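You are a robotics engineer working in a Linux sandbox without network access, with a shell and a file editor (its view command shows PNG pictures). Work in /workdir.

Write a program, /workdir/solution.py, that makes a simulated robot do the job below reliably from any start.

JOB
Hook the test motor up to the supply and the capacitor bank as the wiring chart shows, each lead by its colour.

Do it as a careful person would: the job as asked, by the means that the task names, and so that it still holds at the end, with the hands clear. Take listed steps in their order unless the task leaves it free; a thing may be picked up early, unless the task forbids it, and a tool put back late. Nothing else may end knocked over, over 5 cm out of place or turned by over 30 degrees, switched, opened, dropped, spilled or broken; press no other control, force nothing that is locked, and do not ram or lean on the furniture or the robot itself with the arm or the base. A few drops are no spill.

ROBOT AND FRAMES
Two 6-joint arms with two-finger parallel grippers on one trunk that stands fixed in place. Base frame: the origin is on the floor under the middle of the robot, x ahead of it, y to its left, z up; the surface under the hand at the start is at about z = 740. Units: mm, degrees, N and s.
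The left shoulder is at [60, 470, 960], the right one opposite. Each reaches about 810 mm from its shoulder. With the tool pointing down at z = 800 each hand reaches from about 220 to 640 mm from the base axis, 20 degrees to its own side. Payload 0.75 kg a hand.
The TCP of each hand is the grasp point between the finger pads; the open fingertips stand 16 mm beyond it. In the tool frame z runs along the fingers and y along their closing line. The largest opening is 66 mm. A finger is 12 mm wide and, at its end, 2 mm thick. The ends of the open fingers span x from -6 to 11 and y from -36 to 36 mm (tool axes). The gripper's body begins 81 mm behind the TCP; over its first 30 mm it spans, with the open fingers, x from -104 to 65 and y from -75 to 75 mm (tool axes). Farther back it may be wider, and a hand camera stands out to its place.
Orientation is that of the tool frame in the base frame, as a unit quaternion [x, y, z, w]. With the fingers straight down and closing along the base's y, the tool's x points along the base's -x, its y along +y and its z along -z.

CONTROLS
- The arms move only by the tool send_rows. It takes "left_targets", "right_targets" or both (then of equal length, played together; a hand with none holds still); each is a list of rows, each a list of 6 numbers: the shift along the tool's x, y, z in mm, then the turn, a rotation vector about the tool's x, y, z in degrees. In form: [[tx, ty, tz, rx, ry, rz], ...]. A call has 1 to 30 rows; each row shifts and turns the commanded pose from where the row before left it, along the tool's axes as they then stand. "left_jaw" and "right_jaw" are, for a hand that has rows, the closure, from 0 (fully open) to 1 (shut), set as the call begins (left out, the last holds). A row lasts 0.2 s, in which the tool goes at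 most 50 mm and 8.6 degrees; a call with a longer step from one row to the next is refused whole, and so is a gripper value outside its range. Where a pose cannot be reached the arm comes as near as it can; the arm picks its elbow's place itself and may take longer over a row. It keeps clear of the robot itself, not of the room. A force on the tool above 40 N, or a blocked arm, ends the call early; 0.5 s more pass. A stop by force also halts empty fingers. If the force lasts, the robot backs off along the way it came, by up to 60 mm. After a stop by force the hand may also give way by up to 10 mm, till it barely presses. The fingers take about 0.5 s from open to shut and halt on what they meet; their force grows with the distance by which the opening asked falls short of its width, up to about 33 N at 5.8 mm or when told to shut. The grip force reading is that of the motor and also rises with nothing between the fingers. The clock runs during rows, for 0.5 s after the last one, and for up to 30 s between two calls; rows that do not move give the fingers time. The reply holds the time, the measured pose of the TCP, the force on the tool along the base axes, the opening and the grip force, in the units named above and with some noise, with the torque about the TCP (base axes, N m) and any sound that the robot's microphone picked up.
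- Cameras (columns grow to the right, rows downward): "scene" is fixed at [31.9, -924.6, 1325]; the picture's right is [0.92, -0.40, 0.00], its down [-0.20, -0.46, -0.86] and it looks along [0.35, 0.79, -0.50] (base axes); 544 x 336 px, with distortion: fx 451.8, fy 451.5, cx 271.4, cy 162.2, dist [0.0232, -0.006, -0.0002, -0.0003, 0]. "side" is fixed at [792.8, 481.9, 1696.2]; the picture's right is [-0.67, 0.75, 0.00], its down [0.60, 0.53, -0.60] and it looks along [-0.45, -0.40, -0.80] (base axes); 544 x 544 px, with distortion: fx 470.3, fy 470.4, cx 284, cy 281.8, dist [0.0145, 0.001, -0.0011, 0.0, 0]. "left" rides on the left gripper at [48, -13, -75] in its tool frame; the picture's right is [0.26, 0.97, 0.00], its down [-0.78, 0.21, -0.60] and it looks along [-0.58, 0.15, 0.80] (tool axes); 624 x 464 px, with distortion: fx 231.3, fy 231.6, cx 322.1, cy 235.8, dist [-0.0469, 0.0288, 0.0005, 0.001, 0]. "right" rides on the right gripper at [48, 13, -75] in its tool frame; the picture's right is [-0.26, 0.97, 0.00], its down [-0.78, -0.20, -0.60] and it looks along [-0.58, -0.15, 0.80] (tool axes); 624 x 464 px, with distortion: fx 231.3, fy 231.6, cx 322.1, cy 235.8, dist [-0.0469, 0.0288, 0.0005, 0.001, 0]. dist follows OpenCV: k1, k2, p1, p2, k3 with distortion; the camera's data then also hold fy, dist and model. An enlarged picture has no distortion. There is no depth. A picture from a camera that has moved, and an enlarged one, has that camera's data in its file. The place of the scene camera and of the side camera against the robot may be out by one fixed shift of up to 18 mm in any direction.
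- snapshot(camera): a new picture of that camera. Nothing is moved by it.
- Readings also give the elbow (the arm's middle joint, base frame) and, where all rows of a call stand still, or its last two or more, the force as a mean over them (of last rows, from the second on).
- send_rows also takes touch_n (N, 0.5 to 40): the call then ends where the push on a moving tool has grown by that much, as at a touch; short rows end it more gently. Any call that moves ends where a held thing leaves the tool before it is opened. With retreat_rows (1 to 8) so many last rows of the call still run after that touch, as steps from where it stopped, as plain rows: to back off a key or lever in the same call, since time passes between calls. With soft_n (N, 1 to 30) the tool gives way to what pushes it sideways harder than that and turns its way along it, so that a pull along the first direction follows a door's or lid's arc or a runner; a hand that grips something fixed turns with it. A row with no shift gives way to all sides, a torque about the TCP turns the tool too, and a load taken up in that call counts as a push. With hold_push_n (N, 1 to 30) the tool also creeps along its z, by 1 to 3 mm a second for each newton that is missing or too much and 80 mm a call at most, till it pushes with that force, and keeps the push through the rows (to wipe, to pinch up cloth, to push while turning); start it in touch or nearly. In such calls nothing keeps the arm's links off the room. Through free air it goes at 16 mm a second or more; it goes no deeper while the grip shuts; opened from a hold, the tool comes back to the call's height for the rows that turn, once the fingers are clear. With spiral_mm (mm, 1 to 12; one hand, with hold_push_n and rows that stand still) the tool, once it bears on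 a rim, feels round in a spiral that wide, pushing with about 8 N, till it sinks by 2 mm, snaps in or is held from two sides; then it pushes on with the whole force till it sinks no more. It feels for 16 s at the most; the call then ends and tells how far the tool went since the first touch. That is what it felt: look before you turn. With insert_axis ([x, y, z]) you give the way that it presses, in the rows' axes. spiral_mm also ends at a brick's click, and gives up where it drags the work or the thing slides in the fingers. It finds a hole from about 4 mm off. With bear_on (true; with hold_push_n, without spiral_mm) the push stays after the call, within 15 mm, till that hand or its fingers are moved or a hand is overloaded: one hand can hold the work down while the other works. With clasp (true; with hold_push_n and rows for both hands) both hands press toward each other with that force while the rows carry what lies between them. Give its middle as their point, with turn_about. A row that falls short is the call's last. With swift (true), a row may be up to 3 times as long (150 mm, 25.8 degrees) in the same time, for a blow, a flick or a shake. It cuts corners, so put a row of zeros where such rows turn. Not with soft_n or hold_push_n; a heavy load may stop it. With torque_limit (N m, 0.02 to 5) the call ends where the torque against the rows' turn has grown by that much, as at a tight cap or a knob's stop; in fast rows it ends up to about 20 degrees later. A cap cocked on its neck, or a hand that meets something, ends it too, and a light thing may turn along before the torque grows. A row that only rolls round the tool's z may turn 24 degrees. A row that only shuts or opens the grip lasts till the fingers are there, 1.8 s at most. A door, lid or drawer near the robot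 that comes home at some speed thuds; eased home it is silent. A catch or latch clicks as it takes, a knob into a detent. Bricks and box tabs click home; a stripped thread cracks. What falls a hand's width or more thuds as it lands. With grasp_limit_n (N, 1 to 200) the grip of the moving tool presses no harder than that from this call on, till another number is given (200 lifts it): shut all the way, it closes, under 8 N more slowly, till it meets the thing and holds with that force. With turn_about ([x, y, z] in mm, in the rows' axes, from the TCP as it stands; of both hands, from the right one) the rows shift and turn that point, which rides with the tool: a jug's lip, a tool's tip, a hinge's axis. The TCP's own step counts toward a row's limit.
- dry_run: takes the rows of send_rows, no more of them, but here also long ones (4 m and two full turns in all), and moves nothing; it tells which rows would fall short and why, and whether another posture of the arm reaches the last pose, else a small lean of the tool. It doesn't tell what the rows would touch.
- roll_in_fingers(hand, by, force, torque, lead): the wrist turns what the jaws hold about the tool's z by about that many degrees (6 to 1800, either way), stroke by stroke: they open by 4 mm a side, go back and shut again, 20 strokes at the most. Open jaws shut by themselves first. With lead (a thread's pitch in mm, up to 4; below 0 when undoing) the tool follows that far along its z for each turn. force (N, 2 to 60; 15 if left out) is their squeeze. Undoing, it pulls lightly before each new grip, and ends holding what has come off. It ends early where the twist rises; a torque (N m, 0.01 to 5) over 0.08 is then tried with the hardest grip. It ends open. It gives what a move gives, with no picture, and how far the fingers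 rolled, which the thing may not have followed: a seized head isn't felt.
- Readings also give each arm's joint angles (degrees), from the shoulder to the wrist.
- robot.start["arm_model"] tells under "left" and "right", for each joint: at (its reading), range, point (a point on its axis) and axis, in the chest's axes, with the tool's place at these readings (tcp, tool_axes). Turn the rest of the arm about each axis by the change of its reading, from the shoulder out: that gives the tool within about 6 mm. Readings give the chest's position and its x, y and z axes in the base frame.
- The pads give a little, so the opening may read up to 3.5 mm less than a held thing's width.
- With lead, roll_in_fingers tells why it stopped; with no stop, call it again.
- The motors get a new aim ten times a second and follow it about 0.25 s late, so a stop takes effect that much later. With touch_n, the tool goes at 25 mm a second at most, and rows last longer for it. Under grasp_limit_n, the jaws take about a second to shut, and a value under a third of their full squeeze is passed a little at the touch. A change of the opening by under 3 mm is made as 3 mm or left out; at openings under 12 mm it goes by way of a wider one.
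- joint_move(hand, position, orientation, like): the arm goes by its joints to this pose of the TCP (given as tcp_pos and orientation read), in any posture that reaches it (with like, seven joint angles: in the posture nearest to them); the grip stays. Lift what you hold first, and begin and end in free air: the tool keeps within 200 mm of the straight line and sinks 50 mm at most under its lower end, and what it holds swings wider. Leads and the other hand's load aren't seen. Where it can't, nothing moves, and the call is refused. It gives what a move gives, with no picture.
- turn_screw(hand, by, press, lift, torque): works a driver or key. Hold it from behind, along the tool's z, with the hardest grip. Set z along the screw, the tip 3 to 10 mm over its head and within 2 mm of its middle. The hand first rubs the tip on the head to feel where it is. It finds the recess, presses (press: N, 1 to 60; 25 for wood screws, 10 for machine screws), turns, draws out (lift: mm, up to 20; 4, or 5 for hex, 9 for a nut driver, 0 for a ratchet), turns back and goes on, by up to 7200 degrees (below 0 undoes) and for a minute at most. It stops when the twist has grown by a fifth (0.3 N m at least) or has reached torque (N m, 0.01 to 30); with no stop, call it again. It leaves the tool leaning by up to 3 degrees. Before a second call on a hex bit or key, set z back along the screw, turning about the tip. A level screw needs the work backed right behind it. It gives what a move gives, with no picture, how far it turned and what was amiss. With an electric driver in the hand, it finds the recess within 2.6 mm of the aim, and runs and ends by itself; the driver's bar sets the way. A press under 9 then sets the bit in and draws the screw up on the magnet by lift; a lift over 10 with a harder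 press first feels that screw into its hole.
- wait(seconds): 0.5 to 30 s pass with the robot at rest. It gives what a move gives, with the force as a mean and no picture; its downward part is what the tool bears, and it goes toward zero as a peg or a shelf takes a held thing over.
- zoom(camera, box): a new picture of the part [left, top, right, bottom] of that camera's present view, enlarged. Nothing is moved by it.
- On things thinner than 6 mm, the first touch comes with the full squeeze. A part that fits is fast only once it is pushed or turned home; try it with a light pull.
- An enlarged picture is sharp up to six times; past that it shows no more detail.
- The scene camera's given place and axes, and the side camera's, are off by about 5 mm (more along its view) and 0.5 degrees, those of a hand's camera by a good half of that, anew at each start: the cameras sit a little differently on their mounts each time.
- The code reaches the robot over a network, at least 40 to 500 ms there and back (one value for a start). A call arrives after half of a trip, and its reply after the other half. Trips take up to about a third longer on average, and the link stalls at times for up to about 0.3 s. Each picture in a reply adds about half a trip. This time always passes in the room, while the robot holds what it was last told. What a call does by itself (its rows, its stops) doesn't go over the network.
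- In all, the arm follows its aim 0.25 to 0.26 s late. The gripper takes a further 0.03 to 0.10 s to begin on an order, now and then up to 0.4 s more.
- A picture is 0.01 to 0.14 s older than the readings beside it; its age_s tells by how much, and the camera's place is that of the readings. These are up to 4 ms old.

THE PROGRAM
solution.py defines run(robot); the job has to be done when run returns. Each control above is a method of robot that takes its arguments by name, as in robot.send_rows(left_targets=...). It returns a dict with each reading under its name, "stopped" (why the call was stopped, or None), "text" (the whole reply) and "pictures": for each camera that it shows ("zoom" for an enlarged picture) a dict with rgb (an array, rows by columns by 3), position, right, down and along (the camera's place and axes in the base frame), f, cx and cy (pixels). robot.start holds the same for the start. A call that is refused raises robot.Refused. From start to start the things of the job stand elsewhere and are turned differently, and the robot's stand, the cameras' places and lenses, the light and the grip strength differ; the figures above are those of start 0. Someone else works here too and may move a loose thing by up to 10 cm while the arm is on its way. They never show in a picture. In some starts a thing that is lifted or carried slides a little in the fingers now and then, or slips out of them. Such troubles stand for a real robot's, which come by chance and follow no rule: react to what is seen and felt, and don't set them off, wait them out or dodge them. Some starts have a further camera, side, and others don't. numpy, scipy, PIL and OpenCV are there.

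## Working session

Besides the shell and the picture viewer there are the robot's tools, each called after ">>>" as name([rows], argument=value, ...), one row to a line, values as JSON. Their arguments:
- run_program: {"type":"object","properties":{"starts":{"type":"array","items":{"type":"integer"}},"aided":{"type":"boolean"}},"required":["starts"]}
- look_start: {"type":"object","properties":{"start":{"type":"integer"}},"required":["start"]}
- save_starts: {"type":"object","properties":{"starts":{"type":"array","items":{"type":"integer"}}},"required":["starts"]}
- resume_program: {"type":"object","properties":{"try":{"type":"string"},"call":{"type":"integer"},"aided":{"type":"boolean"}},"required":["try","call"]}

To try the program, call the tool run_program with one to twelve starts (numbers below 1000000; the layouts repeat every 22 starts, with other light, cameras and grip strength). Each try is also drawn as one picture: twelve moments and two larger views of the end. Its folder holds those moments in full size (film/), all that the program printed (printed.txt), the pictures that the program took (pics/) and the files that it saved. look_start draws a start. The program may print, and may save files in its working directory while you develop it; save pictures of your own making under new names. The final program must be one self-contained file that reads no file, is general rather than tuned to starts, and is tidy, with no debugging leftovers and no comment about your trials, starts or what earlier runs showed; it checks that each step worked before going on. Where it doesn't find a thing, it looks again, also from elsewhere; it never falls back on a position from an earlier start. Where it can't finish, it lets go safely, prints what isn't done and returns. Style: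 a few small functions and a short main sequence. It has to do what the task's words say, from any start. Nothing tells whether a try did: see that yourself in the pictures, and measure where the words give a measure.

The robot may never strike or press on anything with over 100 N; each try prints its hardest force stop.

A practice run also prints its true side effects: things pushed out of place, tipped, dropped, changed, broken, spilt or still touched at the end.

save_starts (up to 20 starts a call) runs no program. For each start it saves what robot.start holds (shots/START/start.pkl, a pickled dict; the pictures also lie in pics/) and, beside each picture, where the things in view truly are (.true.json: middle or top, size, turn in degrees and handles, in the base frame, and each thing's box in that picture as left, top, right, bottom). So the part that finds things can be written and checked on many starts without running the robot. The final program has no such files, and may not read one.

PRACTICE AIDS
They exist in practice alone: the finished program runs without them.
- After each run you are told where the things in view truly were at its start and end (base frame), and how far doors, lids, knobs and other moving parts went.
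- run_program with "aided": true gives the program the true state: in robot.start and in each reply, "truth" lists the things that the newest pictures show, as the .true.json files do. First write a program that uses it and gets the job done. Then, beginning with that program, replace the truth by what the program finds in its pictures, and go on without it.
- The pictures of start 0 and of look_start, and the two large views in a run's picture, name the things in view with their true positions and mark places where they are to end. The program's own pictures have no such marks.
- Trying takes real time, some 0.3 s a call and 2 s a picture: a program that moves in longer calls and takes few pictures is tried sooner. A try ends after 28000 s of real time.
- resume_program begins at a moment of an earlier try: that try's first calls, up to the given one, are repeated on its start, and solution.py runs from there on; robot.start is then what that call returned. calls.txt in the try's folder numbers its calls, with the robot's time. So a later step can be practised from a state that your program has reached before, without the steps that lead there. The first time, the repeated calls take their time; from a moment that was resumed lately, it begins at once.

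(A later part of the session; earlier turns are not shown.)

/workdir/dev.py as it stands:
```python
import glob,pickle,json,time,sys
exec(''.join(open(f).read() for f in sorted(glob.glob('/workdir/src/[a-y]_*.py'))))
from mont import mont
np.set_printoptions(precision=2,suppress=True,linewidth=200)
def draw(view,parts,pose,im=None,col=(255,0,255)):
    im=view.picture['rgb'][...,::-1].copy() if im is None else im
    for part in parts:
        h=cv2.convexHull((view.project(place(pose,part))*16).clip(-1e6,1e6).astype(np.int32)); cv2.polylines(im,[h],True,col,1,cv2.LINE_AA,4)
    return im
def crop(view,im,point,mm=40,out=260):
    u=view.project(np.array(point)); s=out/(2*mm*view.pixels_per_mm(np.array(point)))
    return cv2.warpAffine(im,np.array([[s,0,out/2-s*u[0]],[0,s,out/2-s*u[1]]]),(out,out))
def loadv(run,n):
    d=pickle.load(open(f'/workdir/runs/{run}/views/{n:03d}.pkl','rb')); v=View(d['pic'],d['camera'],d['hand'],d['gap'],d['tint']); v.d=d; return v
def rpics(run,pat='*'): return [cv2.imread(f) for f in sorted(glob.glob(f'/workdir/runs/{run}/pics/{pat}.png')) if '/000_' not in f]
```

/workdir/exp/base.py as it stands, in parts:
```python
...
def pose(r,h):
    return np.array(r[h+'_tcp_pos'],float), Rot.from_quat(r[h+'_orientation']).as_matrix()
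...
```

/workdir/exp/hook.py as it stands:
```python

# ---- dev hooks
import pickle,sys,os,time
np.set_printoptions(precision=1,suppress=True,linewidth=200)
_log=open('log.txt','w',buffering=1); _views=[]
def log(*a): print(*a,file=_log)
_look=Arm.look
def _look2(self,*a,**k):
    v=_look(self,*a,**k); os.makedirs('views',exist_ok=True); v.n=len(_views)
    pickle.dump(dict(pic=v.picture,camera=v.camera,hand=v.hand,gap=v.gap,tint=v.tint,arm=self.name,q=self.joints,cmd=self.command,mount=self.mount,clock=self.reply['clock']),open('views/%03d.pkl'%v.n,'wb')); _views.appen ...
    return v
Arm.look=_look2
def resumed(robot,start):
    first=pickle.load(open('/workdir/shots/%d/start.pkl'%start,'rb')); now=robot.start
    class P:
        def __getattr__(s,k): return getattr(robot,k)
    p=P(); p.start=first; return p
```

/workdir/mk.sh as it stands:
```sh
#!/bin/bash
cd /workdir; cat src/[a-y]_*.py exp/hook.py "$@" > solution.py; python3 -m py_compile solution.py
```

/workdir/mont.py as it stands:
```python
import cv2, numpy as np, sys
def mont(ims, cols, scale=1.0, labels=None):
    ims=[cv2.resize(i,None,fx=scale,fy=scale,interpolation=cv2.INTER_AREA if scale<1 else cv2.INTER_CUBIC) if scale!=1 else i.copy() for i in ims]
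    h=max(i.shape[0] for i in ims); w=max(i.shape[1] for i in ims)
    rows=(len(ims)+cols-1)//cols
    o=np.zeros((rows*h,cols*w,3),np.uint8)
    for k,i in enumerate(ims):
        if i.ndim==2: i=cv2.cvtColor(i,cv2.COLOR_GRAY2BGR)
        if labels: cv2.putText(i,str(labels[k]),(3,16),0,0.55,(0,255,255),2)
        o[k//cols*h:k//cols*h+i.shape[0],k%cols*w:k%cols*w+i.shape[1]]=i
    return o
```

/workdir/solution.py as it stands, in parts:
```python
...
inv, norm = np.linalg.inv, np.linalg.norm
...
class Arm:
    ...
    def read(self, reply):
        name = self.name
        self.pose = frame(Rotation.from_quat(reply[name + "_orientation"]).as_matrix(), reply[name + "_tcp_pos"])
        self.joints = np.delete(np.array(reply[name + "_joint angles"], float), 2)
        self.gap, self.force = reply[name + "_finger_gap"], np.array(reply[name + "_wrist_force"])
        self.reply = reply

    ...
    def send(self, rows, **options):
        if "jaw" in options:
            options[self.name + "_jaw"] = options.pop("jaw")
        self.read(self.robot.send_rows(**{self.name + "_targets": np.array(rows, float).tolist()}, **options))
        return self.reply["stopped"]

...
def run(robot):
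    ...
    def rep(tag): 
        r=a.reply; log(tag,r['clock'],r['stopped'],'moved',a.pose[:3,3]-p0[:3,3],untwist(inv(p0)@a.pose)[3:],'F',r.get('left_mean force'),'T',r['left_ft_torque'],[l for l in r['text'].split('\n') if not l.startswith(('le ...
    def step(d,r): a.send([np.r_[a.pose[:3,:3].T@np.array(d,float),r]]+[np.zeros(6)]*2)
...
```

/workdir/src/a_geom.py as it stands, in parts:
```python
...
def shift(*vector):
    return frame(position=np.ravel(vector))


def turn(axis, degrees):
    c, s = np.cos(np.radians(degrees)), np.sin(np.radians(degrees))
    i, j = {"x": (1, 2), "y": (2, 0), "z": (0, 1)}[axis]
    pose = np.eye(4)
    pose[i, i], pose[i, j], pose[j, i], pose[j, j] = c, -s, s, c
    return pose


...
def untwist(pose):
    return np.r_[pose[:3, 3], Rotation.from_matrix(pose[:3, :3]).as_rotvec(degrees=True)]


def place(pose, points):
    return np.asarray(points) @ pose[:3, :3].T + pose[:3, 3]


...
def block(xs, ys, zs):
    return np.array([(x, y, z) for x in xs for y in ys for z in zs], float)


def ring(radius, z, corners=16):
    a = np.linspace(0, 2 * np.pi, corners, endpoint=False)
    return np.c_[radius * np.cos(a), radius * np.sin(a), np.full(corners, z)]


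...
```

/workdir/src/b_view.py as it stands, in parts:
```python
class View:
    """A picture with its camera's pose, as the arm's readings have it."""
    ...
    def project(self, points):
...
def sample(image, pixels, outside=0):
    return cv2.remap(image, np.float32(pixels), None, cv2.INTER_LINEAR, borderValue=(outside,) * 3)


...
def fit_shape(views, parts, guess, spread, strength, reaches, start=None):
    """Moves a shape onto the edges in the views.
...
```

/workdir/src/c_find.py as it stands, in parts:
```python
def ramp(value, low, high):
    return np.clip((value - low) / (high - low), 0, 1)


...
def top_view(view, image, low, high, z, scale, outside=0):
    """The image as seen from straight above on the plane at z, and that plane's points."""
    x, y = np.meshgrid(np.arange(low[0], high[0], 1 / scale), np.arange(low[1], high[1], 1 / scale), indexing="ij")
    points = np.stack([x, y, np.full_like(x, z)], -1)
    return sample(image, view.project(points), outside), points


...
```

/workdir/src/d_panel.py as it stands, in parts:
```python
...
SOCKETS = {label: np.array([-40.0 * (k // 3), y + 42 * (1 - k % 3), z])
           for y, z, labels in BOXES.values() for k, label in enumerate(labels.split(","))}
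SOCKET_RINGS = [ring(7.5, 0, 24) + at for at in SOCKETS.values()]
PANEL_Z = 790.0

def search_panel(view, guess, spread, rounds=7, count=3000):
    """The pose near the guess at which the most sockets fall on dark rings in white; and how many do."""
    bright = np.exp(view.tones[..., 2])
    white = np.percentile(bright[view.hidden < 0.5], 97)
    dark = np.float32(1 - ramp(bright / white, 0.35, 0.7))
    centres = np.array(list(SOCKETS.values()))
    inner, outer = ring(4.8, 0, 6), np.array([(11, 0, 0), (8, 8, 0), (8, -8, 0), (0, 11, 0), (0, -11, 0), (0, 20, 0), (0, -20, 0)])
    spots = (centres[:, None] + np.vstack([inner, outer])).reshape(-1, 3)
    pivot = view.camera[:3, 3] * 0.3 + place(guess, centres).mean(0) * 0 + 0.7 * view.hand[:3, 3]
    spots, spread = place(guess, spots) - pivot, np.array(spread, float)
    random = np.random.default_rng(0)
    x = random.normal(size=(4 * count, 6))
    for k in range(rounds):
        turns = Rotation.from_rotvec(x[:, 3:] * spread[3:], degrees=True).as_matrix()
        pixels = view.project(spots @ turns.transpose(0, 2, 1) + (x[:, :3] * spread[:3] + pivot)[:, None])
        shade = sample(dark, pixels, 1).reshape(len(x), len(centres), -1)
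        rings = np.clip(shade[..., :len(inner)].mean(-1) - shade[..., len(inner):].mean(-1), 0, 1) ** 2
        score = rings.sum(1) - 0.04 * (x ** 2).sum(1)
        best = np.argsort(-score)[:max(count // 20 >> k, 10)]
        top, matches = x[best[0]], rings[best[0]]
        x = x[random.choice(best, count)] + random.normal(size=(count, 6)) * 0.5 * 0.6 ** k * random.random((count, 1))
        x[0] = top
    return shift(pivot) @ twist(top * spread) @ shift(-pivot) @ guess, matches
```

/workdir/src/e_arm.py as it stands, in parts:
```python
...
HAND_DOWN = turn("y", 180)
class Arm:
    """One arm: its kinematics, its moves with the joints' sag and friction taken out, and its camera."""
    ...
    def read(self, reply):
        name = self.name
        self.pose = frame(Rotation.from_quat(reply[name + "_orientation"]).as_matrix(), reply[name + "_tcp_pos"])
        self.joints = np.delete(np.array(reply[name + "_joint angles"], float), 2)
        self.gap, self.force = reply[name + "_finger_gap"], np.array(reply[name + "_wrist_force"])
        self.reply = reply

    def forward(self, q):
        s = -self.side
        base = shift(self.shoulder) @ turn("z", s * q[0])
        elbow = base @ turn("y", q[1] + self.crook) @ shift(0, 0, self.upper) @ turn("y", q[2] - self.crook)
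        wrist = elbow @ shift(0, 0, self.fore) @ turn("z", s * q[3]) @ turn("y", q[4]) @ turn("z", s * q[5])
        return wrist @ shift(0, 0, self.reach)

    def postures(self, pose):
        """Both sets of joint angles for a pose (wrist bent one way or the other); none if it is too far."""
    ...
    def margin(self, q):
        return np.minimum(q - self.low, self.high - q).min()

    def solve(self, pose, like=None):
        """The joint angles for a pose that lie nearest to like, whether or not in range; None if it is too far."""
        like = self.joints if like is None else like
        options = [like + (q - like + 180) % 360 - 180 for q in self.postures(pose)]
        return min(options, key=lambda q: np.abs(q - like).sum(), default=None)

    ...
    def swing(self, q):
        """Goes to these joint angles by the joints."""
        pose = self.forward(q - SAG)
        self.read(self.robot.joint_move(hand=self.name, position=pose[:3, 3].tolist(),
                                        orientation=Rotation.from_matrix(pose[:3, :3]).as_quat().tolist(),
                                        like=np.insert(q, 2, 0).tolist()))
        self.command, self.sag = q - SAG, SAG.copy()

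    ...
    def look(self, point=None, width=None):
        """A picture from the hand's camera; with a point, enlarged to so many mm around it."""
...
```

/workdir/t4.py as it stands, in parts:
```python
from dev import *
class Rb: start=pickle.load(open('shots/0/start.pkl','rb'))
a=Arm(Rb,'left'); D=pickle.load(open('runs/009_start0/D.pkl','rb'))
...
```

```bash
cd /workdir; cat runs/011_start0/log.txt | cut -c1-300; python3 -c "
import dev,cv2
ims=dev.rpics('011_start0'); ims=[cv2.resize(i,(390,int(390*i.shape[0]/i.shape[1]))) for i in ims]
cv2.imwrite('v/a.png',dev.mont(ims[-5:-1],4))"
```

```text
start 70.7 None moved [0. 0. 0.] [-0. -0. -0.] F [0.56, -1.32, 2.62] T [-0.05, 0.15, -0.02] []
[ 0.2 -0.4 -2.5] 72.0 None moved [ 0.6 -0.3 -0.4] [ 0.1 -0.3  0.1] F [-0.74, 1.52, 6.11] T [-0.04, 0.15, -0.02] []
[-0.2  0.5 -2.5] 73.3 None moved [ 1.1 -0.9 -1.9] [ 0.  -0.3 -0.1] F [0.53, 0.54, 5.98] T [-0.11, 0.06, -0.07] []
[ 0.2  0.2 -2.5] 74.6 None moved [ 0.9 -1.  -3.4] [-0.1 -0.3 -0.1] F [-0.72, 1.96, 7.4] T [-0.03, 0.09, -0.13] []
[-0.2  0.6 -2.5] 76.0 None moved [ 0.9 -1.4 -6.2] [ 0.1 -0.1  0.1] F [-0.92, 0.03, 6.68] T [-0.06, -0.11, 0.07] []
[-0.3  0.  -2.5] 77.3 None moved [ 1.  -1.4 -6.3] [ 0.1 -0.3  0.1] F [-3.13, 4.17, 12.5] T [-0.01, 0.03, -0.12] []
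[-0.9  1.3 -2.5] 79.0 None moved [ 0.9 -1.6 -6.5] [ 0.1 -0.4  0.1] F [-5.33, 5.05, 16.49] T [0.02, -0.01, -0.09] []
[-1.6  1.5 -2.5] 80.3 None moved [ 0.7 -1.6 -6.6] [ 0.1 -0.6 -0.2] F [-2.3, 1.94, 15.99] T [-0.01, -0.28, -0.01] []
[-0.7  0.6 -2.5] 81.6 None moved [ 0.6 -1.4 -6.8] [ 0.1 -0.4 -0.2] F [-0.64, 1.28, 15.47] T [-0.04, -0.32, 0.04] []
[-0.2  0.4 -2.5] 82.9 None moved [ 0.6 -1.4 -7.1] [ 0.1 -0.4 -0.2] F [-2.63, 4.32, 20.12] T [-0.04, -0.09, -0.09] []
[-0.8  1.3 -2.5] 84.2 None moved [ 0.5 -1.4 -7.2] [ 0.  -0.3 -0.1] F [-1.04, 2.49, 20.1] T [-0.03, -0.3, 0.06] []
[-0.3  0.7 -2.5] 85.8 None moved [ 0.5 -1.7 -7.8] [ 0.1 -0.3 -0.2] F [-2.86, 3.74, 23.99] T [-0.02, -0.08, 0.06] []
[-0.9  1.1 -2.5] 87.1 None moved [ 0.5 -1.8 -8.2] [ 0.1 -0.3 -0. ] F [-3.44, 4.5, 25.56] T [0.0, -0.37, 0.0] []
[-1.   1.3 -2.5] 88.4 None moved [ 0.5 -1.6 -8.3] [ 0.2 -0.3 -0.3] F [-2.76, 3.38, 27.19] T [0.04, -0.08, 0.01] []
[-0.8  1.  -2.5] 89.7 None moved [ 0.4 -1.6 -8.5] [ 0.2 -0.3 -0.3] F [-1.12, 1.43, 28.0] T [-0.11, -0.2, 0.09] []
[-0.3  0.4 -2.5] 91.0 None moved [ 0.4 -1.7 -8.7] [ 0.2 -0.3 -0.3] F [-2.42, 2.98, 30.46] T [-0.03, -0.04, 0.0] []
[-0.7  0.9 -2.5] 92.7 None moved [ 0.3 -1.8 -8.9] [ 0.3 -0.3 -0.1] F [0.22, 1.3, 30.86] T [-0.12, -0.16, 0.0] []
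[ 0.1  0.4 -2.5] 94.0 None moved [ 0.2 -2.  -9.6] [ 0.3 -0.4  0.1] F [-2.78, 4.49, 34.33] T [-0.04, -0.44, 0.03] []
[-0.8  1.3  0. ] 95.3 None moved [ -0.8  -1.5 -14. ] [0.3 0.1 0.5] F [3.01, -1.7, 26.84] T [-0.18, -0.3, -0.14] ['heard: snap']
[ 0.9 -0.5 -2.5] 96.6 None moved [ -0.7  -1.5 -14.2] [0.2 0.3 0.3] F [-0.86, 3.26, 30.83] T [-0.05, -0.18, -0.19] []
[-0.3  1.  -2.5] 97.9 None moved [ -1.   -1.6 -14.3] [-0.1 -0.3 -0.3] F [-3.67, 3.44, 36.14] T [0.04, 0.08, 0.01] []
```

View /workdir/v/a.png

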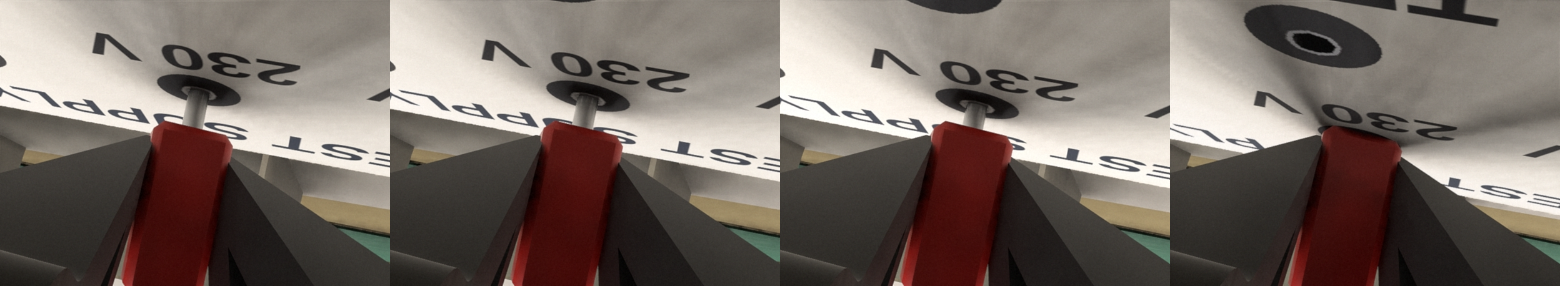

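```bash
cd /workdir
cat > t5.py <<'E'
from dev import *
class Rb: start=pickle.load(open('shots/0/start.pkl','rb'))
a=Arm(Rb,'left')
def jac(q):
    T=a.forward(q); J=[]
    for e in np.eye(6):
        U=a.forward(q+0.01*e); J.append(np.r_[(U[:3,3]-T[:3,3])/1000,Rotation.from_matrix(U[:3,:3]@T[:3,:3].T).as_rotvec()]/np.radians(0.01))
    return np.array(J).T
q=np.array([68.9,26.8,125.9,76.1,-45.8,-33.3]); J=jac(q); T=a.forward(q)
import re
rows=[]
for l in open('runs/011_start0/log.txt'):
    v=[np.array([float(x) for x in m.replace(',',' ').split()]) for m in re.findall(r'\[([-\d\., ]+)\]',l)]
    rows.append(v)
cmd=np.zeros(6); last=np.zeros(3); X=[];Y=[]
for v in rows[1:18]:
    d,mv,dev,F,Tq=v; cmd+=np.r_[d,T[:3,:3]@(-0.8*last)]; last=dev
    off=cmd-np.r_[mv,T[:3,:3]@dev]; dq=np.linalg.solve(J,np.r_[off[:3]/1000,np.radians(off[3:])]); tau=-J.T@np.r_[F,Tq]
    print(np.degrees(dq),tau); X.append(dq);Y.append(tau)
X,Y=np.array(X),np.array(Y)
print([np.polyfit(X[:,j],Y[:,j],1).round(2) for j in range(6)])
E
python3 t5.py
```

```text
[ 0.03  0.28 -0.15  0.25  0.15  0.03] [ 0.15  2.33  0.77  0.13  0.77 -0.05]
[0.   0.23 0.08 0.21 0.33 0.05] [ 0.26  2.55  1.35  0.34  0.86 -0.06]
[-0.18  0.27  0.11  0.03  0.65  0.05] [0.17 2.83 0.93 0.28 0.99 0.03]
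[-0.18  0.14  0.26  0.19  0.62  0.06] [-0.24  2.86  1.51  0.39  0.98 -0.07]
[-0.16  0.47  0.14  0.32  0.75  0.21] [-0.02  4.58  1.02  0.32  1.69  0.05]
[-0.19  0.6   0.36  0.31  0.91  0.53] [-0.49  6.03  1.33  0.43  2.13  0.07]
[-0.16  0.66  0.59  0.56  1.22  0.35] [-0.25  6.48  2.83  0.87  2.42  0.05]
[-0.14  0.93  0.57  0.65  1.34  0.31] [0.18 6.47 3.21 0.91 2.54 0.01]
[-0.19  1.18  0.52  0.76  1.54  0.18] [0.22 7.86 2.87 0.81 2.96 0.03]
[-0.22  1.38  0.77  0.44  1.64  0.65] [0.4  8.23 3.79 1.02 3.25 0.  ]
[-0.26  1.55  0.86  0.45  1.74  0.62] [ 0.13  9.53  3.92  0.99  3.5  -0.03]
[-0.23  1.72  1.04  0.43  1.8   0.94] [ 0.09 10.15  4.03  1.17  3.96  0.07]
[-0.13  1.97  1.15  0.58  1.77  0.84] [ 0.02 10.87  4.75  1.3   3.92  0.04]
[-0.09  2.23  1.22  0.69  1.79  0.77] [ 0.11 11.72  6.02  1.58  4.19 -0.1 ]
[-0.08  2.53  1.16  0.83  1.84  0.61] [ 0.01 12.36  5.74  1.54  4.35 -0.02]
[-0.02  2.82  1.16  1.11  1.8   0.6 ] [ 0.44 12.99  6.91  1.85  4.67 -0.07]
[-0.09  3.02  1.02  1.52  1.97  0.44] [ 0.34 13.94  6.22  1.74  5.35  0.03]
[array([51.68,  0.21]), array([228.35,   2.6 ]), array([246.59,   0.62]), array([72.46,  0.23]), array([134.27,  -0.16]), array([ 1.56, -0.01])]
```

```bash
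cd /workdir; cat t1.py t3.py; python3 -c "
from dev import *
d=pickle.load(open('runs/005_start5/data.pkl','rb')); print(type(d),len(d)); 
for e in d[:40]: print({k:(v if k in('tag','name','arm','side') else type(v).__name__) for k,v in e.items()} if isinstance(e,dict) else [type(x).__name__ if not isinstance(x,str) else x for x in e]); break
s=pickle.load(open('shots/0/start.pkl','rb')); print(s['arm_model']['left'])
"
```

```text
from dev import *
ims=[]
for f in sorted(glob.glob('runs/005*/data.pkl')):
    for d in pickle.load(open(f,'rb'))['data']:
        if d['tag']!='hoverz' or not d['plug']: continue
        t=time.time()
        v=View(d['pic'],hand=frame(d['pose'][1],d['pose'][0]),gap=d['gap']); table=np.median(v.tones.reshape(-1,3),0)
        like=colour_map(v,d['colour'],table); T=lying(d['plug']['centre'],d['plug']['yaw']+90)@shift(0,0,-8); c=T[:3,3]
        F=spot_plugs(v,like,c-80,c+80,746.5)
        if not F: print(f,d['colour'],'none'); ims.append(crop(v,v.picture['rgb'][...,::-1],c)); continue
        sc,g=min(F,key=lambda a:norm(a[1][:3,3]-c))
        p,sh=fit_shape([v],PLUG,g,[10,10,10,20,4,4],colour_edge,[3,2,1,.5])
        print(f[9:16],d['hand'],d['colour'],[round(a[0],2) for a in F],untwist(inv(T)@p),sh,round(time.time()-t,2))
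        ims.append(crop(v,draw(v,PLUG,p,draw(v,fingers(v.gap),v.hand,col=(0,255,255))),p[:3,3],32))
cv2.imwrite('v/a.png',mont(ims[:21],7))
from dev import *
ims=[];out=[]
U2={0:(346,-43),4:(512,-52),5:(470,0),7:(446,-3),16:(392,-50),19:(464,-44),20:(442,-3)}
for s,u in U2.items():
    for d in pickle.load(open(f'runs/005_start{s}/data.pkl','rb'))['data']:
        if not d['tag'].startswith('boxtop'): continue
        t=time.time()
        v=View(d['pic'],hand=frame(d['pose'][1],d['pose'][0]),gap=d['gap'])
        g,m=search_panel(v,shift(*u,790),[8,8,8,3,3,3])
        p,sh=fit_shape([v],SOCKET_RINGS,g,[10,10,10,4,4,4],dark_edge,[2.5,1.5,.7])
        E=inv(p)@v.hand; H=inv(shift(*u,790))@v.hand
        print(s,d['hand'],d['tag'],(m>.4).sum(),(sh>.6).sum(),E[:3,3]-H[:3,3],untwist(E@inv(H))[3:],round(time.time()-t,1))
        if d['tag']=='boxtopz' and (sh>.6).sum()>9:
            v.camera=inv(p)@v.camera
            if len(ims)<2: ims.append(top_view(v,draw(v,SOCKET_RINGS,np.eye(4)),(-90,-250),(60,250),8 if ims else 0,3)[0][::-1,::-1].copy())
for im in ims:
    for y in range(-250,250,10): cv2.line(im,((250-y)*3,0),((250-y)*3,20 if y%50==0 else 8),(0,0,255))
    for x in range(-90,60,10): cv2.line(im,(0,(60-x)*3),(20 if x%50==0 else 8,(60-x)*3),(0,0,255))
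cv2.imwrite('v/a.png',mont(ims,1))
<class 'dict'> 2Traceback (most recent call last):
  File "<string>", line 4, in <module>
    for e in d[:40]: print({k:(v if k in('tag','name','arm','side') else type(v).__name__) for k,v in e.items()} if isinstance(e,dict) else [type(x).__name__ if not isinstance(x,str) else x for x in e]); break
             ~^^^^^
KeyError: slice(None, 40, None)
```

```bash
cd /workdir; python3 - <<'E'
s=open('src/d_panel.py').read()
s=s.replace("ring(7.5, 0, 24)","ring(7.1, 0, 24)").replace("PANEL_Z = 790.0","PANEL_Z = 788.0")
s=s.replace("view.camera[:3, 3] * 0.3 + place(guess, centres).mean(0) * 0 + 0.7 * view.hand[:3, 3]","0.3 * view.camera[:3, 3] + 0.7 * view.hand[:3, 3]")
s+='''

def spot_panel(view):
    """A rough pose of the panel, from the row of three white tops."""
    bright = np.exp(view.tones[..., 2])
    white = np.float32(ramp(bright / np.percentile(bright, 98), 0.7, 0.85) * ramp(view.tones[..., 1] - view.tint[1], 0.05, 0.15))
    flat, points = top_view(view, white, (150, -500), (800, 500), PANEL_Z + 5, 0.25)
    best = (-np.inf, None)
    for yaw in range(-20, 21, 5):
        x, y, _ = np.moveaxis(place(turn("z", -yaw), block(range(-160, 161, 4), range(-300, 301, 4), (0,))), -1, 0)
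        edge = np.maximum(np.abs(x + 16) - 52, np.abs(np.abs(np.abs(y) - 82.5) - 82.5) - 69)
        pattern = np.where(edge < 0, 1, -1.0 * (edge < 25)).reshape(81, -1)
        score = cv2.filter2D(flat, -1, pattern, borderType=cv2.BORDER_CONSTANT)
        at = points.reshape(-1, 3)[score.argmax()]
        best = max(best, (score.max(), shift(at[0], at[1], PANEL_Z) @ turn("z", yaw)), key=lambda item: item[0])
    return best[1]
'''
open('src/d_panel.py','w').write(s)
E
cat > exp/e4.py <<'E'
def hand(heading,lean,flip): return turn('z',heading)@turn('y',-lean)@HAND_DOWN@turn('z',180*flip)
def best(a,T):
    return min([q for q in a.postures(T) if a.margin(q)>8],key=lambda q:np.abs(q-a.joints).sum(),default=None)
def run(robot):
    L,R=Arm(robot,'left'),Arm(robot,'right'); rnd=np.random.default_rng(1)
    def park(a): a.swing(best(a,shift(280,a.side*520,1050)@HAND_DOWN))
    park(L); park(R)
    for a in (L,R):
        v=a.look(); a.tint=np.median(v.tones[v.hidden<.5],0)
        a.swing(best(a,shift(400,a.side*60,1080)@hand(0,-12,0))); v=a.look(); g=spot_panel(v)
        g,m=search_panel(v,g,[8,8,12,3,3,3]); panel,sh=fit_shape([v],SOCKET_RINGS,g,[10,10,10,4,4,4],dark_edge,[2.5,1.5,.7]); log(untwist(panel),sh)
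        pickle.dump(panel,open('panel_%s.pkl'%a.name,'wb')); U=panel[:3,3]; n=0
        while n<20:
            T=shift(U[0]+rnd.uniform(-120,80),U[1]+a.side*rnd.uniform(-40,330),rnd.uniform(860,1030))@hand(rnd.uniform(-90,90),rnd.uniform(-25,55),rnd.random()<.5)
            q=best(a,T)
            if q is None or abs(q[4])<8: continue
            body=place(T,block((-104,65),(-75,75),(-81,-130)))
            if body[:,2].min()<880 or body[:,0].max()>U[0]+170 or (T[0,3]>U[0]+30 and T[2,3]<930): continue
            w=View(robot.start['pictures'][a.name],T@a.mount,T,66); u=w.project(place(panel,np.array(list(SOCKETS.values()))))
            if (sample(w.hidden,u[None],1)<.1).sum()<11: continue
            try: a.swing(q)
            except robot.Refused as e: log('refused',q,a.joints,e); continue
            a.look(); n+=1; log(q,a.joints-a.command)
        park(a)
E
python3 - <<'E'
s=open('/workdir/exp/hook.py').read()
print(s[-400:])
E
./mk.sh exp/e4.py; python3 -c "
import pickle,numpy as np
s=pickle.load(open('shots/0/start.pkl','rb')); print(s['arm_model']['left']['range'])"
```

```text
gap,tint=v.tint,arm=self.name,q=self.joints,cmd=self.command,mount=self.mount,clock=self.reply['clock']),open('views/%03d.pkl'%v.n,'wb')); _views.append(1)
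    return v
Arm.look=_look2
def resumed(robot,start):
    first=pickle.load(open('/workdir/shots/%d/start.pkl'%start,'rb')); now=robot.start
    class P:
        def __getattr__(s,k): return getattr(robot,k)
    p=P(); p.start=first; return p

[[-175.0, 175.0], [-104.0, 70.0], [0.0, 0.0], [2.0, 178.0], [-175.0, 175.0], [-105.0, 126.0], [-175.0, 175.0]]
```

>>> run_program(starts=[0,4,5,20])

```text
start 0: the program crashed; ended at 5 s after 3 calls; force stops 0; side effects: none; picture: runs/012_start0/film.png
truly, at the start (base frame, mm): red test lead middle [278.0, 359.0, 745.0]; red test plug middle [412.0, 359.0, 747.0], turned -103.0 degrees; red test plug middle [404.0, 315.0, 746.0], turned -98.0 degrees; blue test lead middle [292.0, 400.0, 744.0]; blue test plug middle [382.0, 487.0, 746.0], turned -65.0 degrees; blue test plug middle [423.0, 453.0, 746.0], turned -62.0 degrees; green test lead middle [340.0, 244.0, 743.0]; green test plug middle [472.0, 218.0, 746.0], turned -111.0 degrees; green test plug middle [456.0, 176.0, 746.0], turned -111.0 degrees; white test lead middle [422.0, -354.0, 744.0]; white test plug middle [546.0, -297.0, 746.0], turned -74.0 degrees; white test plug middle [551.0, -339.0, 746.0], turned -80.0 degrees; black test lead middle [455.0, -414.0, 744.0]; black test plug middle [586.0, -439.0, 746.0], turned -110.0 degrees; black test plug middle [572.0, -482.0, 746.0], turned -111.0 degrees; yellow test lead middle [341.0, -353.0, 745.0]
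truly, at the end (base frame, mm): red test lead middle [278.0, 359.0, 745.0]; red test plug middle [412.0, 359.0, 747.0], turned -103.0 degrees; red test plug middle [404.0, 315.0, 746.0], turned -98.0 degrees; blue test lead middle [292.0, 400.0, 744.0]; blue test plug middle [382.0, 487.0, 746.0], turned -65.0 degrees; blue test plug middle [423.0, 453.0, 746.0], turned -62.0 degrees; green test lead middle [340.0, 244.0, 743.0]; green test plug middle [472.0, 218.0, 746.0], turned -111.0 degrees; green test plug middle [456.0, 176.0, 746.0], turned -111.0 degrees; white test lead middle [422.0, -354.0, 744.0]; white test plug middle [546.0, -297.0, 746.0], turned -74.0 degrees; white test plug middle [551.0, -339.0, 746.0], turned -80.0 degrees; black test lead middle [455.0, -414.0, 744.0]; black test plug middle [586.0, -439.0, 746.0], turned -110.0 degrees; black test plug middle [572.0, -482.0, 746.0], turned -111.0 degrees; yellow test lead middle [341.0, -353.0, 745.0]
Traceback (most recent call last):
  File "solution.py", line 490, in run
    a.swing(best(a,shift(400,a.side*60,1080)@hand(0,-12,0))); v=a.look(); g=spot_panel(v)
    ~~~~~~~^^^^^^^^^^^^^^^^^^^^^^^^^^^^^^^^^^^^^^^^^^^^^^^^^
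  File "solution.py", line 397, in swing
    pose = self.forward(q - SAG)
                        ~~^~~~~
TypeError: unsupported operand type(s) for -: 'NoneType' and 'float'

start 4: the program crashed; ended at 5 s after 3 calls; force stops 0; side effects: none; picture: runs/012_start4/film.png
truly, at the start (base frame, mm): red test lead middle [564.0, 274.0, 743.0]; red test plug middle [694.0, 304.0, 746.0], turned -87.0 degrees; red test plug middle [697.0, 259.0, 746.0], turned -87.0 degrees; blue test lead middle [498.0, 445.0, 743.0]; blue test plug middle [630.0, 424.0, 746.0], turned -109.0 degrees; blue test plug middle [616.0, 381.0, 746.0], turned -109.0 degrees; green test lead middle [458.0, 211.0, 743.0]; green test plug middle [566.0, 222.0, 746.0], turned -64.0 degrees; green test plug middle [586.0, 181.0, 746.0], turned -64.0 degrees; white test lead middle [403.0, -309.0, 743.0]; white test plug middle [533.0, -342.0, 746.0], turned -95.0 degrees; black test lead middle [547.0, -433.0, 743.0]; black test plug middle [669.0, -378.0, 746.0], turned -75.0 degrees; black test plug middle [681.0, -422.0, 746.0], turned -75.0 degrees; yellow test lead middle [557.0, -202.0, 764.0]; yellow test plug middle [639.0, -282.0, 746.0], turned -124.0 degrees
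truly, at the end (base frame, mm): red test lead middle [564.0, 274.0, 743.0]; red test plug middle [694.0, 304.0, 746.0], turned -87.0 degrees; red test plug middle [697.0, 259.0, 746.0], turned -87.0 degrees; blue test lead middle [498.0, 445.0, 743.0]; blue test plug middle [630.0, 424.0, 746.0], turned -109.0 degrees; blue test plug middle [616.0, 381.0, 746.0], turned -109.0 degrees; green test lead middle [458.0, 211.0, 743.0]; green test plug middle [566.0, 222.0, 746.0], turned -64.0 degrees; green test plug middle [586.0, 181.0, 746.0], turned -64.0 degrees; white test lead middle [403.0, -309.0, 743.0]; white test plug middle [533.0, -342.0, 746.0], turned -95.0 degrees; black test lead middle [547.0, -433.0, 743.0]; black test plug middle [669.0, -378.0, 746.0], turned -75.0 degrees; black test plug middle [681.0, -422.0, 746.0], turned -75.0 degrees; yellow test lead middle [557.0, -202.0, 764.0]; yellow test plug middle [639.0, -282.0, 746.0], turned -124.0 degrees
Traceback (most recent call last):
  File "solution.py", line 490, in run
    a.swing(best(a,shift(400,a.side*60,1080)@hand(0,-12,0))); v=a.look(); g=spot_panel(v)
    ~~~~~~~^^^^^^^^^^^^^^^^^^^^^^^^^^^^^^^^^^^^^^^^^^^^^^^^^
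  File "solution.py", line 397, in swing
    pose = self.forward(q - SAG)
                        ~~^~~~~
TypeError: unsupported operand type(s) for -: 'NoneType' and 'float'

start 5: the program crashed; ended at 4 s after 3 calls; force stops 0; side effects: none; picture: runs/012_start5/film.png
truly, at the start (base frame, mm): red test lead middle [510.0, 320.0, 743.0]; red test plug middle [638.0, 281.0, 746.0], turned -117.0 degrees; red test plug middle [618.0, 241.0, 746.0], turned -117.0 degrees; blue test lead middle [395.0, 437.0, 743.0]; blue test plug middle [529.0, 433.0, 746.0], turned -101.0 degrees; blue test plug middle [520.0, 389.0, 746.0], turned -101.0 degrees; green test lead middle [406.0, 213.0, 743.0]; green test plug middle [522.0, 273.0, 746.0], turned -65.0 degrees; green test plug middle [541.0, 233.0, 746.0], turned -65.0 degrees; white test lead middle [495.0, -182.0, 769.0]; white test plug middle [611.0, -225.0, 746.0], turned -116.0 degrees; white test plug middle [591.0, -265.0, 746.0], turned -116.0 degrees; black test lead middle [440.0, -512.0, 743.0]; black test plug middle [574.0, -500.0, 746.0], turned -95.0 degrees; black test plug middle [570.0, -545.0, 746.0], turned -95.0 degrees; yellow test lead middle [428.0, -394.0, 743.0]
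truly, at the end (base frame, mm): red test lead middle [510.0, 320.0, 743.0]; red test plug middle [638.0, 281.0, 746.0], turned -117.0 degrees; red test plug middle [618.0, 241.0, 746.0], turned -117.0 degrees; blue test lead middle [395.0, 437.0, 743.0]; blue test plug middle [529.0, 433.0, 746.0], turned -101.0 degrees; blue test plug middle [520.0, 389.0, 746.0], turned -101.0 degrees; green test lead middle [406.0, 213.0, 743.0]; green test plug middle [522.0, 273.0, 746.0], turned -65.0 degrees; green test plug middle [541.0, 233.0, 746.0], turned -65.0 degrees; white test lead middle [495.0, -182.0, 769.0]; white test plug middle [611.0, -225.0, 746.0], turned -116.0 degrees; white test plug middle [591.0, -265.0, 746.0], turned -116.0 degrees; black test lead middle [440.0, -512.0, 743.0]; black test plug middle [574.0, -500.0, 746.0], turned -95.0 degrees; black test plug middle [570.0, -545.0, 746.0], turned -95.0 degrees; yellow test lead middle [428.0, -394.0, 743.0]
Traceback (most recent call last):
  File "solution.py", line 490, in run
    a.swing(best(a,shift(400,a.side*60,1080)@hand(0,-12,0))); v=a.look(); g=spot_panel(v)
    ~~~~~~~^^^^^^^^^^^^^^^^^^^^^^^^^^^^^^^^^^^^^^^^^^^^^^^^^
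  File "solution.py", line 397, in swing
    pose = self.forward(q - SAG)
                        ~~^~~~~
TypeError: unsupported operand type(s) for -: 'NoneType' and 'float'

start 20: the program crashed; ended at 5 s after 3 calls; force stops 0; side effects: none; picture: runs/012_start20/film.png
truly, at the start (base frame, mm): red test lead middle [555.0, 345.0, 743.0]; red test plug middle [688.0, 335.0, 746.0], turned -104.0 degrees; red test plug middle [677.0, 291.0, 746.0], turned -104.0 degrees; blue test lead middle [457.0, 471.0, 743.0]; blue test plug middle [584.0, 515.0, 746.0], turned -81.0 degrees; blue test plug middle [591.0, 470.0, 746.0], turned -81.0 degrees; green test lead middle [505.0, 267.0, 743.0]; green test plug middle [631.0, 219.0, 746.0], turned -120.0 degrees; green test plug middle [608.0, 181.0, 746.0], turned -120.0 degrees; white test lead middle [476.0, -266.0, 743.0]; white test plug middle [593.0, -200.0, 746.0], turned -70.0 degrees; white test plug middle [608.0, -242.0, 746.0], turned -70.0 degrees; black test lead middle [467.0, -427.0, 743.0]; black test plug middle [596.0, -464.0, 746.0], turned -116.0 degrees; black test plug middle [576.0, -504.0, 746.0], turned -117.0 degrees; yellow test lead middle [392.0, -337.0, 744.0]
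truly, at the end (base frame, mm): red test lead middle [555.0, 345.0, 743.0]; red test plug middle [688.0, 335.0, 746.0], turned -104.0 degrees; red test plug middle [677.0, 291.0, 746.0], turned -104.0 degrees; blue test lead middle [457.0, 471.0, 743.0]; blue test plug middle [584.0, 515.0, 746.0], turned -81.0 degrees; blue test plug middle [591.0, 470.0, 746.0], turned -81.0 degrees; green test lead middle [505.0, 267.0, 743.0]; green test plug middle [631.0, 219.0, 746.0], turned -120.0 degrees; green test plug middle [608.0, 181.0, 746.0], turned -120.0 degrees; white test lead middle [476.0, -266.0, 743.0]; white test plug middle [593.0, -200.0, 746.0], turned -70.0 degrees; white test plug middle [608.0, -242.0, 746.0], turned -70.0 degrees; black test lead middle [467.0, -427.0, 743.0]; black test plug middle [596.0, -464.0, 746.0], turned -116.0 degrees; black test plug middle [576.0, -504.0, 746.0], turned -117.0 degrees; yellow test lead middle [392.0, -337.0, 744.0]
Traceback (most recent call last):
  File "solution.py", line 490, in run
    a.swing(best(a,shift(400,a.side*60,1080)@hand(0,-12,0))); v=a.look(); g=spot_panel(v)
    ~~~~~~~^^^^^^^^^^^^^^^^^^^^^^^^^^^^^^^^^^^^^^^^^^^^^^^^^
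  File "solution.py", line 397, in swing
    pose = self.forward(q - SAG)
                        ~~^~~~~
TypeError: unsupported operand type(s) for -: 'NoneType' and 'float'
```

```bash
cd /workdir; cat > mock.py <<'E'
"""kinematic stand-in: python3 mock.py [start]; runs solution.py in /tmp/mock"""
import pickle,runpy,os,sys,numpy as np
from scipy.spatial.transform import Rotation
st=sys.argv[1] if len(sys.argv)>1 else '0'
os.makedirs('/tmp/mock',exist_ok=True); os.chdir('/tmp/mock')
S=runpy.run_path('/workdir/solution.py')
class Rb:
    class Refused(Exception): pass
    def __init__(s):
        s.start=pickle.load(open(f'/workdir/shots/{st}/start.pkl','rb')); s.arms={n:S['Arm'](s,n) for n in('left','right')}; s.r=dict(s.start); s.n=0
    def rep(s):
        s.n+=1
        for n,a in s.arms.items():
            s.r.update({n+'_tcp_pos':a.pose[:3,3].tolist(),n+'_orientation':Rotation.from_matrix(a.pose[:3,:3]).as_quat().tolist(),n+'_joint angles':np.insert(a.joints,2,0).tolist(),n+'_finger_gap':a.gap,n+'_mean force':[0,0,0]})
        return dict(s.r,stopped=None)
    def send_rows(s,**k):
        for n,a in s.arms.items():
            if n+'_jaw' in k: a.gap=max(66*(1-k[n+'_jaw']),11.9)
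            R=k.get(n+'_targets',[]); assert len(R)<=30
            for r in R:
                assert np.linalg.norm(r[:3])<=50 and np.linalg.norm(r[3:])<=8.6,r
                a.pose=a.pose@S['twist'](r); q=a.solve(a.pose); assert q is not None and a.margin(q)>-1,(q,a.pose); a.joints=q
        return s.rep()
    def joint_move(s,hand,position,orientation,like):
        a=s.arms[hand]; a.pose=S['frame'](Rotation.from_quat(orientation).as_matrix(),position); a.joints=a.solve(a.pose,np.delete(like,2)); return s.rep()
    def snapshot(s,camera):
        p=dict(s.start['pictures'][camera])
        if camera in s.arms:
            c=s.arms[camera].pose@s.arms[camera].mount; p.update(position=c[:3,3],right=c[:3,0],down=c[:3,1],along=c[:3,2])
        return dict(pictures={camera:p})
    def zoom(s,camera,box): return dict(pictures={'zoom':s.snapshot(camera)['pictures'][camera]})
    def wait(s,seconds): return s.rep()
r=Rb(); S['run'](r); print('mock done',r.n)
E
sed -i 's/shift(400,a.side\*60,1080)@hand(0,-12,0)/shift(340,a.side*100,1040)@hand(0,-5,0)/' exp/e4.py; ./mk.sh exp/e4.py; timeout 100 python3 mock.py 0; head -c 600 /tmp/mock/log.txt
```

```text
mock done 46
[ 347.9 -111.5  798.6   -5.2    2.4    0.5] [1. 1. 1. 1. 1. 1. 1. 1. 1. 1. 1. 1. 1. 0. 0. 0. 0. 0.]
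[ 44.9  12.9 108.2   0.1  58.9 -54.3] [ 0.  0.  0.  0. -0.  0.]
[70.8 35.7 51.9 -7.2 80.6 31.7] [ 0.  0. -0.  0. -0.  0.]
[ 64.9   8.7 107.1   9.7  39.  -20. ] [ 0.  0. -0.  0.  0.  0.]
[ 57.6   9.5  91.    8.6  69.6 -41.3] [ 0. -0.  0.  0. -0.  0.]
[  51.4   20.2   76.3   -7.7   66.6 -155.1] [ 0.  0.  0.  0. -0.  0.]
[  49.7    7.1   96.6   -5.    66.6 -153. ] [ 0.  0. -0.  0.  0.  0.]
[70.8 54.7 30.9 -0.  94.4 37.4] [ 0. -0.  0.  0. -0.  0.]
[  52.7   45.5   55.5    6.2   84.1 -130.3] [ 0. -0.
```

>>> run_program(starts=[0,4,5,20])

```text
start 0: the program ran to its end; ended at 129 s after 90 calls; force stops 0; side effects: none; picture: runs/013_start0/film.png
truly, at the start (base frame, mm): red test lead middle [278.0, 359.0, 745.0]; red test plug middle [412.0, 359.0, 747.0], turned -103.0 degrees; red test plug middle [404.0, 315.0, 746.0], turned -98.0 degrees; blue test lead middle [292.0, 400.0, 744.0]; blue test plug middle [382.0, 487.0, 746.0], turned -65.0 degrees; blue test plug middle [423.0, 453.0, 746.0], turned -62.0 degrees; green test lead middle [340.0, 244.0, 743.0]; green test plug middle [472.0, 218.0, 746.0], turned -111.0 degrees; green test plug middle [456.0, 176.0, 746.0], turned -111.0 degrees; white test lead middle [422.0, -354.0, 744.0]; white test plug middle [546.0, -297.0, 746.0], turned -74.0 degrees; white test plug middle [551.0, -339.0, 746.0], turned -80.0 degrees; black test lead middle [455.0, -414.0, 744.0]; black test plug middle [586.0, -439.0, 746.0], turned -110.0 degrees; black test plug middle [572.0, -482.0, 746.0], turned -111.0 degrees; yellow test lead middle [341.0, -353.0, 745.0]
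truly, at the end (base frame, mm): red test lead middle [278.0, 359.0, 745.0]; red test plug middle [412.0, 359.0, 747.0], turned -103.0 degrees; red test plug middle [404.0, 315.0, 746.0], turned -98.0 degrees; blue test lead middle [292.0, 400.0, 744.0]; blue test plug middle [382.0, 487.0, 746.0], turned -65.0 degrees; blue test plug middle [423.0, 453.0, 746.0], turned -62.0 degrees; green test lead middle [340.0, 244.0, 743.0]; green test plug middle [472.0, 218.0, 746.0], turned -111.0 degrees; green test plug middle [456.0, 176.0, 746.0], turned -111.0 degrees; white test lead middle [422.0, -354.0, 744.0]; white test plug middle [546.0, -297.0, 746.0], turned -74.0 degrees; white test plug middle [551.0, -339.0, 746.0], turned -80.0 degrees; black test lead middle [455.0, -414.0, 744.0]; black test plug middle [586.0, -439.0, 746.0], turned -110.0 degrees; black test plug middle [572.0, -482.0, 746.0], turned -111.0 degrees; yellow test lead middle [341.0, -353.0, 745.0]

start 4: the program ran to its end; ended at 131 s after 90 calls; force stops 0; side effects: none; picture: runs/013_start4/film.png
truly, at the start (base frame, mm): red test lead middle [564.0, 274.0, 743.0]; red test plug middle [694.0, 304.0, 746.0], turned -87.0 degrees; red test plug middle [697.0, 259.0, 746.0], turned -87.0 degrees; blue test lead middle [498.0, 445.0, 743.0]; blue test plug middle [630.0, 424.0, 746.0], turned -109.0 degrees; blue test plug middle [616.0, 381.0, 746.0], turned -109.0 degrees; green test lead middle [458.0, 211.0, 743.0]; green test plug middle [566.0, 222.0, 746.0], turned -64.0 degrees; green test plug middle [586.0, 181.0, 746.0], turned -64.0 degrees; white test lead middle [403.0, -309.0, 743.0]; white test plug middle [533.0, -342.0, 746.0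], turned -95.0 degrees; black test lead middle [547.0, -433.0, 743.0]; black test plug middle [669.0, -378.0, 746.0], turned -75.0 degrees; black test plug middle [681.0, -422.0, 746.0], turned -75.0 degrees; yellow test lead middle [557.0, -202.0, 764.0]; yellow test plug middle [639.0, -282.0, 746.0], turned -124.0 degrees
truly, at the end (base frame, mm): red test lead middle [564.0, 274.0, 743.0]; red test plug middle [694.0, 304.0, 746.0], turned -87.0 degrees; red test plug middle [697.0, 259.0, 746.0], turned -87.0 degrees; blue test lead middle [498.0, 445.0, 743.0]; blue test plug middle [630.0, 424.0, 746.0], turned -109.0 degrees; blue test plug middle [616.0, 381.0, 746.0], turned -109.0 degrees; green test lead middle [458.0, 211.0, 743.0]; green test plug middle [566.0, 222.0, 746.0], turned -64.0 degrees; green test plug middle [586.0, 181.0, 746.0], turned -64.0 degrees; white test lead middle [403.0, -309.0, 743.0]; white test plug middle [533.0, -342.0, 746.0], turned -95.0 degrees; black test lead middle [547.0, -433.0, 743.0]; black test plug middle [669.0, -378.0, 746.0], turned -75.0 degrees; black test plug middle [681.0, -422.0, 746.0], turned -75.0 degrees; yellow test lead middle [557.0, -202.0, 764.0]; yellow test plug middle [639.0, -282.0, 746.0], turned -124.0 degrees

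start 5: the program ran to its end; ended at 113 s after 90 calls; force stops 0; side effects: none; picture: runs/013_start5/film.png
truly, at the start (base frame, mm): red test lead middle [510.0, 320.0, 743.0]; red test plug middle [638.0, 281.0, 746.0], turned -117.0 degrees; red test plug middle [618.0, 241.0, 746.0], turned -117.0 degrees; blue test lead middle [395.0, 437.0, 743.0]; blue test plug middle [529.0, 433.0, 746.0], turned -101.0 degrees; blue test plug middle [520.0, 389.0, 746.0], turned -101.0 degrees; green test lead middle [406.0, 213.0, 743.0]; green test plug middle [522.0, 273.0, 746.0], turned -65.0 degrees; green test plug middle [541.0, 233.0, 746.0], turned -65.0 degrees; white test lead middle [495.0, -182.0, 769.0]; white test plug middle [611.0, -225.0, 746.0], turned -116.0 degrees; white test plug middle [591.0, -265.0, 746.0], turned -116.0 degrees; black test lead middle [440.0, -512.0, 743.0]; black test plug middle [574.0, -500.0, 746.0], turned -95.0 degrees; black test plug middle [570.0, -545.0, 746.0], turned -95.0 degrees; yellow test lead middle [428.0, -394.0, 743.0]
truly, at the end (base frame, mm): red test lead middle [510.0, 320.0, 743.0]; red test plug middle [638.0, 281.0, 746.0], turned -117.0 degrees; red test plug middle [618.0, 241.0, 746.0], turned -117.0 degrees; blue test lead middle [395.0, 437.0, 743.0]; blue test plug middle [529.0, 433.0, 746.0], turned -101.0 degrees; blue test plug middle [520.0, 389.0, 746.0], turned -101.0 degrees; green test lead middle [406.0, 213.0, 743.0]; green test plug middle [522.0, 273.0, 746.0], turned -65.0 degrees; green test plug middle [541.0, 233.0, 746.0], turned -65.0 degrees; white test lead middle [495.0, -182.0, 769.0]; white test plug middle [611.0, -225.0, 746.0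], turned -116.0 degrees; white test plug middle [591.0, -265.0, 746.0], turned -116.0 degrees; black test lead middle [440.0, -512.0, 743.0]; black test plug middle [574.0, -500.0, 746.0], turned -95.0 degrees; black test plug middle [570.0, -545.0, 746.0], turned -95.0 degrees; yellow test lead middle [428.0, -394.0, 743.0]

start 20: the program ran to its end; ended at 142 s after 90 calls; force stops 0; side effects: none; picture: runs/013_start20/film.png
truly, at the start (base frame, mm): red test lead middle [555.0, 345.0, 743.0]; red test plug middle [688.0, 335.0, 746.0], turned -104.0 degrees; red test plug middle [677.0, 291.0, 746.0], turned -104.0 degrees; blue test lead middle [457.0, 471.0, 743.0]; blue test plug middle [584.0, 515.0, 746.0], turned -81.0 degrees; blue test plug middle [591.0, 470.0, 746.0], turned -81.0 degrees; green test lead middle [505.0, 267.0, 743.0]; green test plug middle [631.0, 219.0, 746.0], turned -120.0 degrees; green test plug middle [608.0, 181.0, 746.0], turned -120.0 degrees; white test lead middle [476.0, -266.0, 743.0]; white test plug middle [593.0, -200.0, 746.0], turned -70.0 degrees; white test plug middle [608.0, -242.0, 746.0], turned -70.0 degrees; black test lead middle [467.0, -427.0, 743.0]; black test plug middle [596.0, -464.0, 746.0], turned -116.0 degrees; black test plug middle [576.0, -504.0, 746.0], turned -117.0 degrees; yellow test lead middle [392.0, -337.0, 744.0]
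truly, at the end (base frame, mm): red test lead middle [555.0, 345.0, 743.0]; red test plug middle [688.0, 335.0, 746.0], turned -104.0 degrees; red test plug middle [677.0, 291.0, 746.0], turned -104.0 degrees; blue test lead middle [457.0, 471.0, 743.0]; blue test plug middle [584.0, 515.0, 746.0], turned -81.0 degrees; blue test plug middle [591.0, 470.0, 746.0], turned -81.0 degrees; green test lead middle [505.0, 267.0, 743.0]; green test plug middle [631.0, 219.0, 746.0], turned -120.0 degrees; green test plug middle [608.0, 181.0, 746.0], turned -120.0 degrees; white test lead middle [476.0, -266.0, 743.0]; white test plug middle [593.0, -200.0, 746.0], turned -70.0 degrees; white test plug middle [608.0, -242.0, 746.0], turned -70.0 degrees; black test lead middle [467.0, -427.0, 743.0]; black test plug middle [596.0, -464.0, 746.0], turned -116.0 degrees; black test plug middle [576.0, -504.0, 746.0], turned -117.0 degrees; yellow test lead middle [392.0, -337.0, 744.0]
```

```bash
cd /workdir; grep -c refused runs/013*/log.txt; grep -h -v '^\[.\{0,45\}\] \[.\{0,40\}\]$' runs/013*/log.txt | cut -c1-200
```

```text
runs/013_start0/log.txt:0
runs/013_start20/log.txt:0
runs/013_start4/log.txt:0
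runs/013_start5/log.txt:0
[352.9 -75.3 797.4  -3.3  -0.9   0.4] [1. 1. 1. 1. 1. 1. 1. 1. 1. 1. 1. 1. 1. 0. 0. 1. 0. 0.]
[370.6 -51.3 782.9  -1.4  -3.5  -1.2] [1. 1. 1. 1. 1. 1. 1. 1. 1. 1. 1. 1. 1. 1. 1. 1. 1. 1.]
[419.2  -6.4 765.9  -3.5  11.8  -3.8] [0.  0.  0.1 0.  0.3 0.  0.2 0.2 1.  0.5 0.6 0.3 0.7 0.9 0.9 0.5 0.4 0. ]
[432.7   8.1 787.3   1.8   3.1   1. ] [1.  1.  1.  1.  1.  1.  0.3 0.  1.  1.  1.  1.  1.  1.  1.  1.  1.  1. ]
[467.5 -54.9 788.4   1.2   1.   -0.8] [1.  1.  1.  0.2 0.2 0.4 0.  0.  0.2 0.  0.3 0.2 0.1 0.4 1.  0.2 0.2 0. ]
[495.  -64.  783.2  -1.8   1.9   1.5] [0.2 0.1 0.  1.  0.7 0.1 1.  1.  1.  1.  1.  1.  1.  1.  0.2 1.  1.  0. ]
[441.   -1.9 761.2   4.3   3.7   1.4] [0.  0.  0.  0.  0.  0.1 0.4 0.  0.2 0.7 0.4 0.6 0.1 0.4 1.  0.2 0.4 0.2]
[443.1 -47.7 779.5   0.3   1.6   3.8] [1.  1.  1.  1.  1.  1.  0.  1.  1.  1.  1.  1.  0.8 1.  0.  1.  1.  0.8]
```

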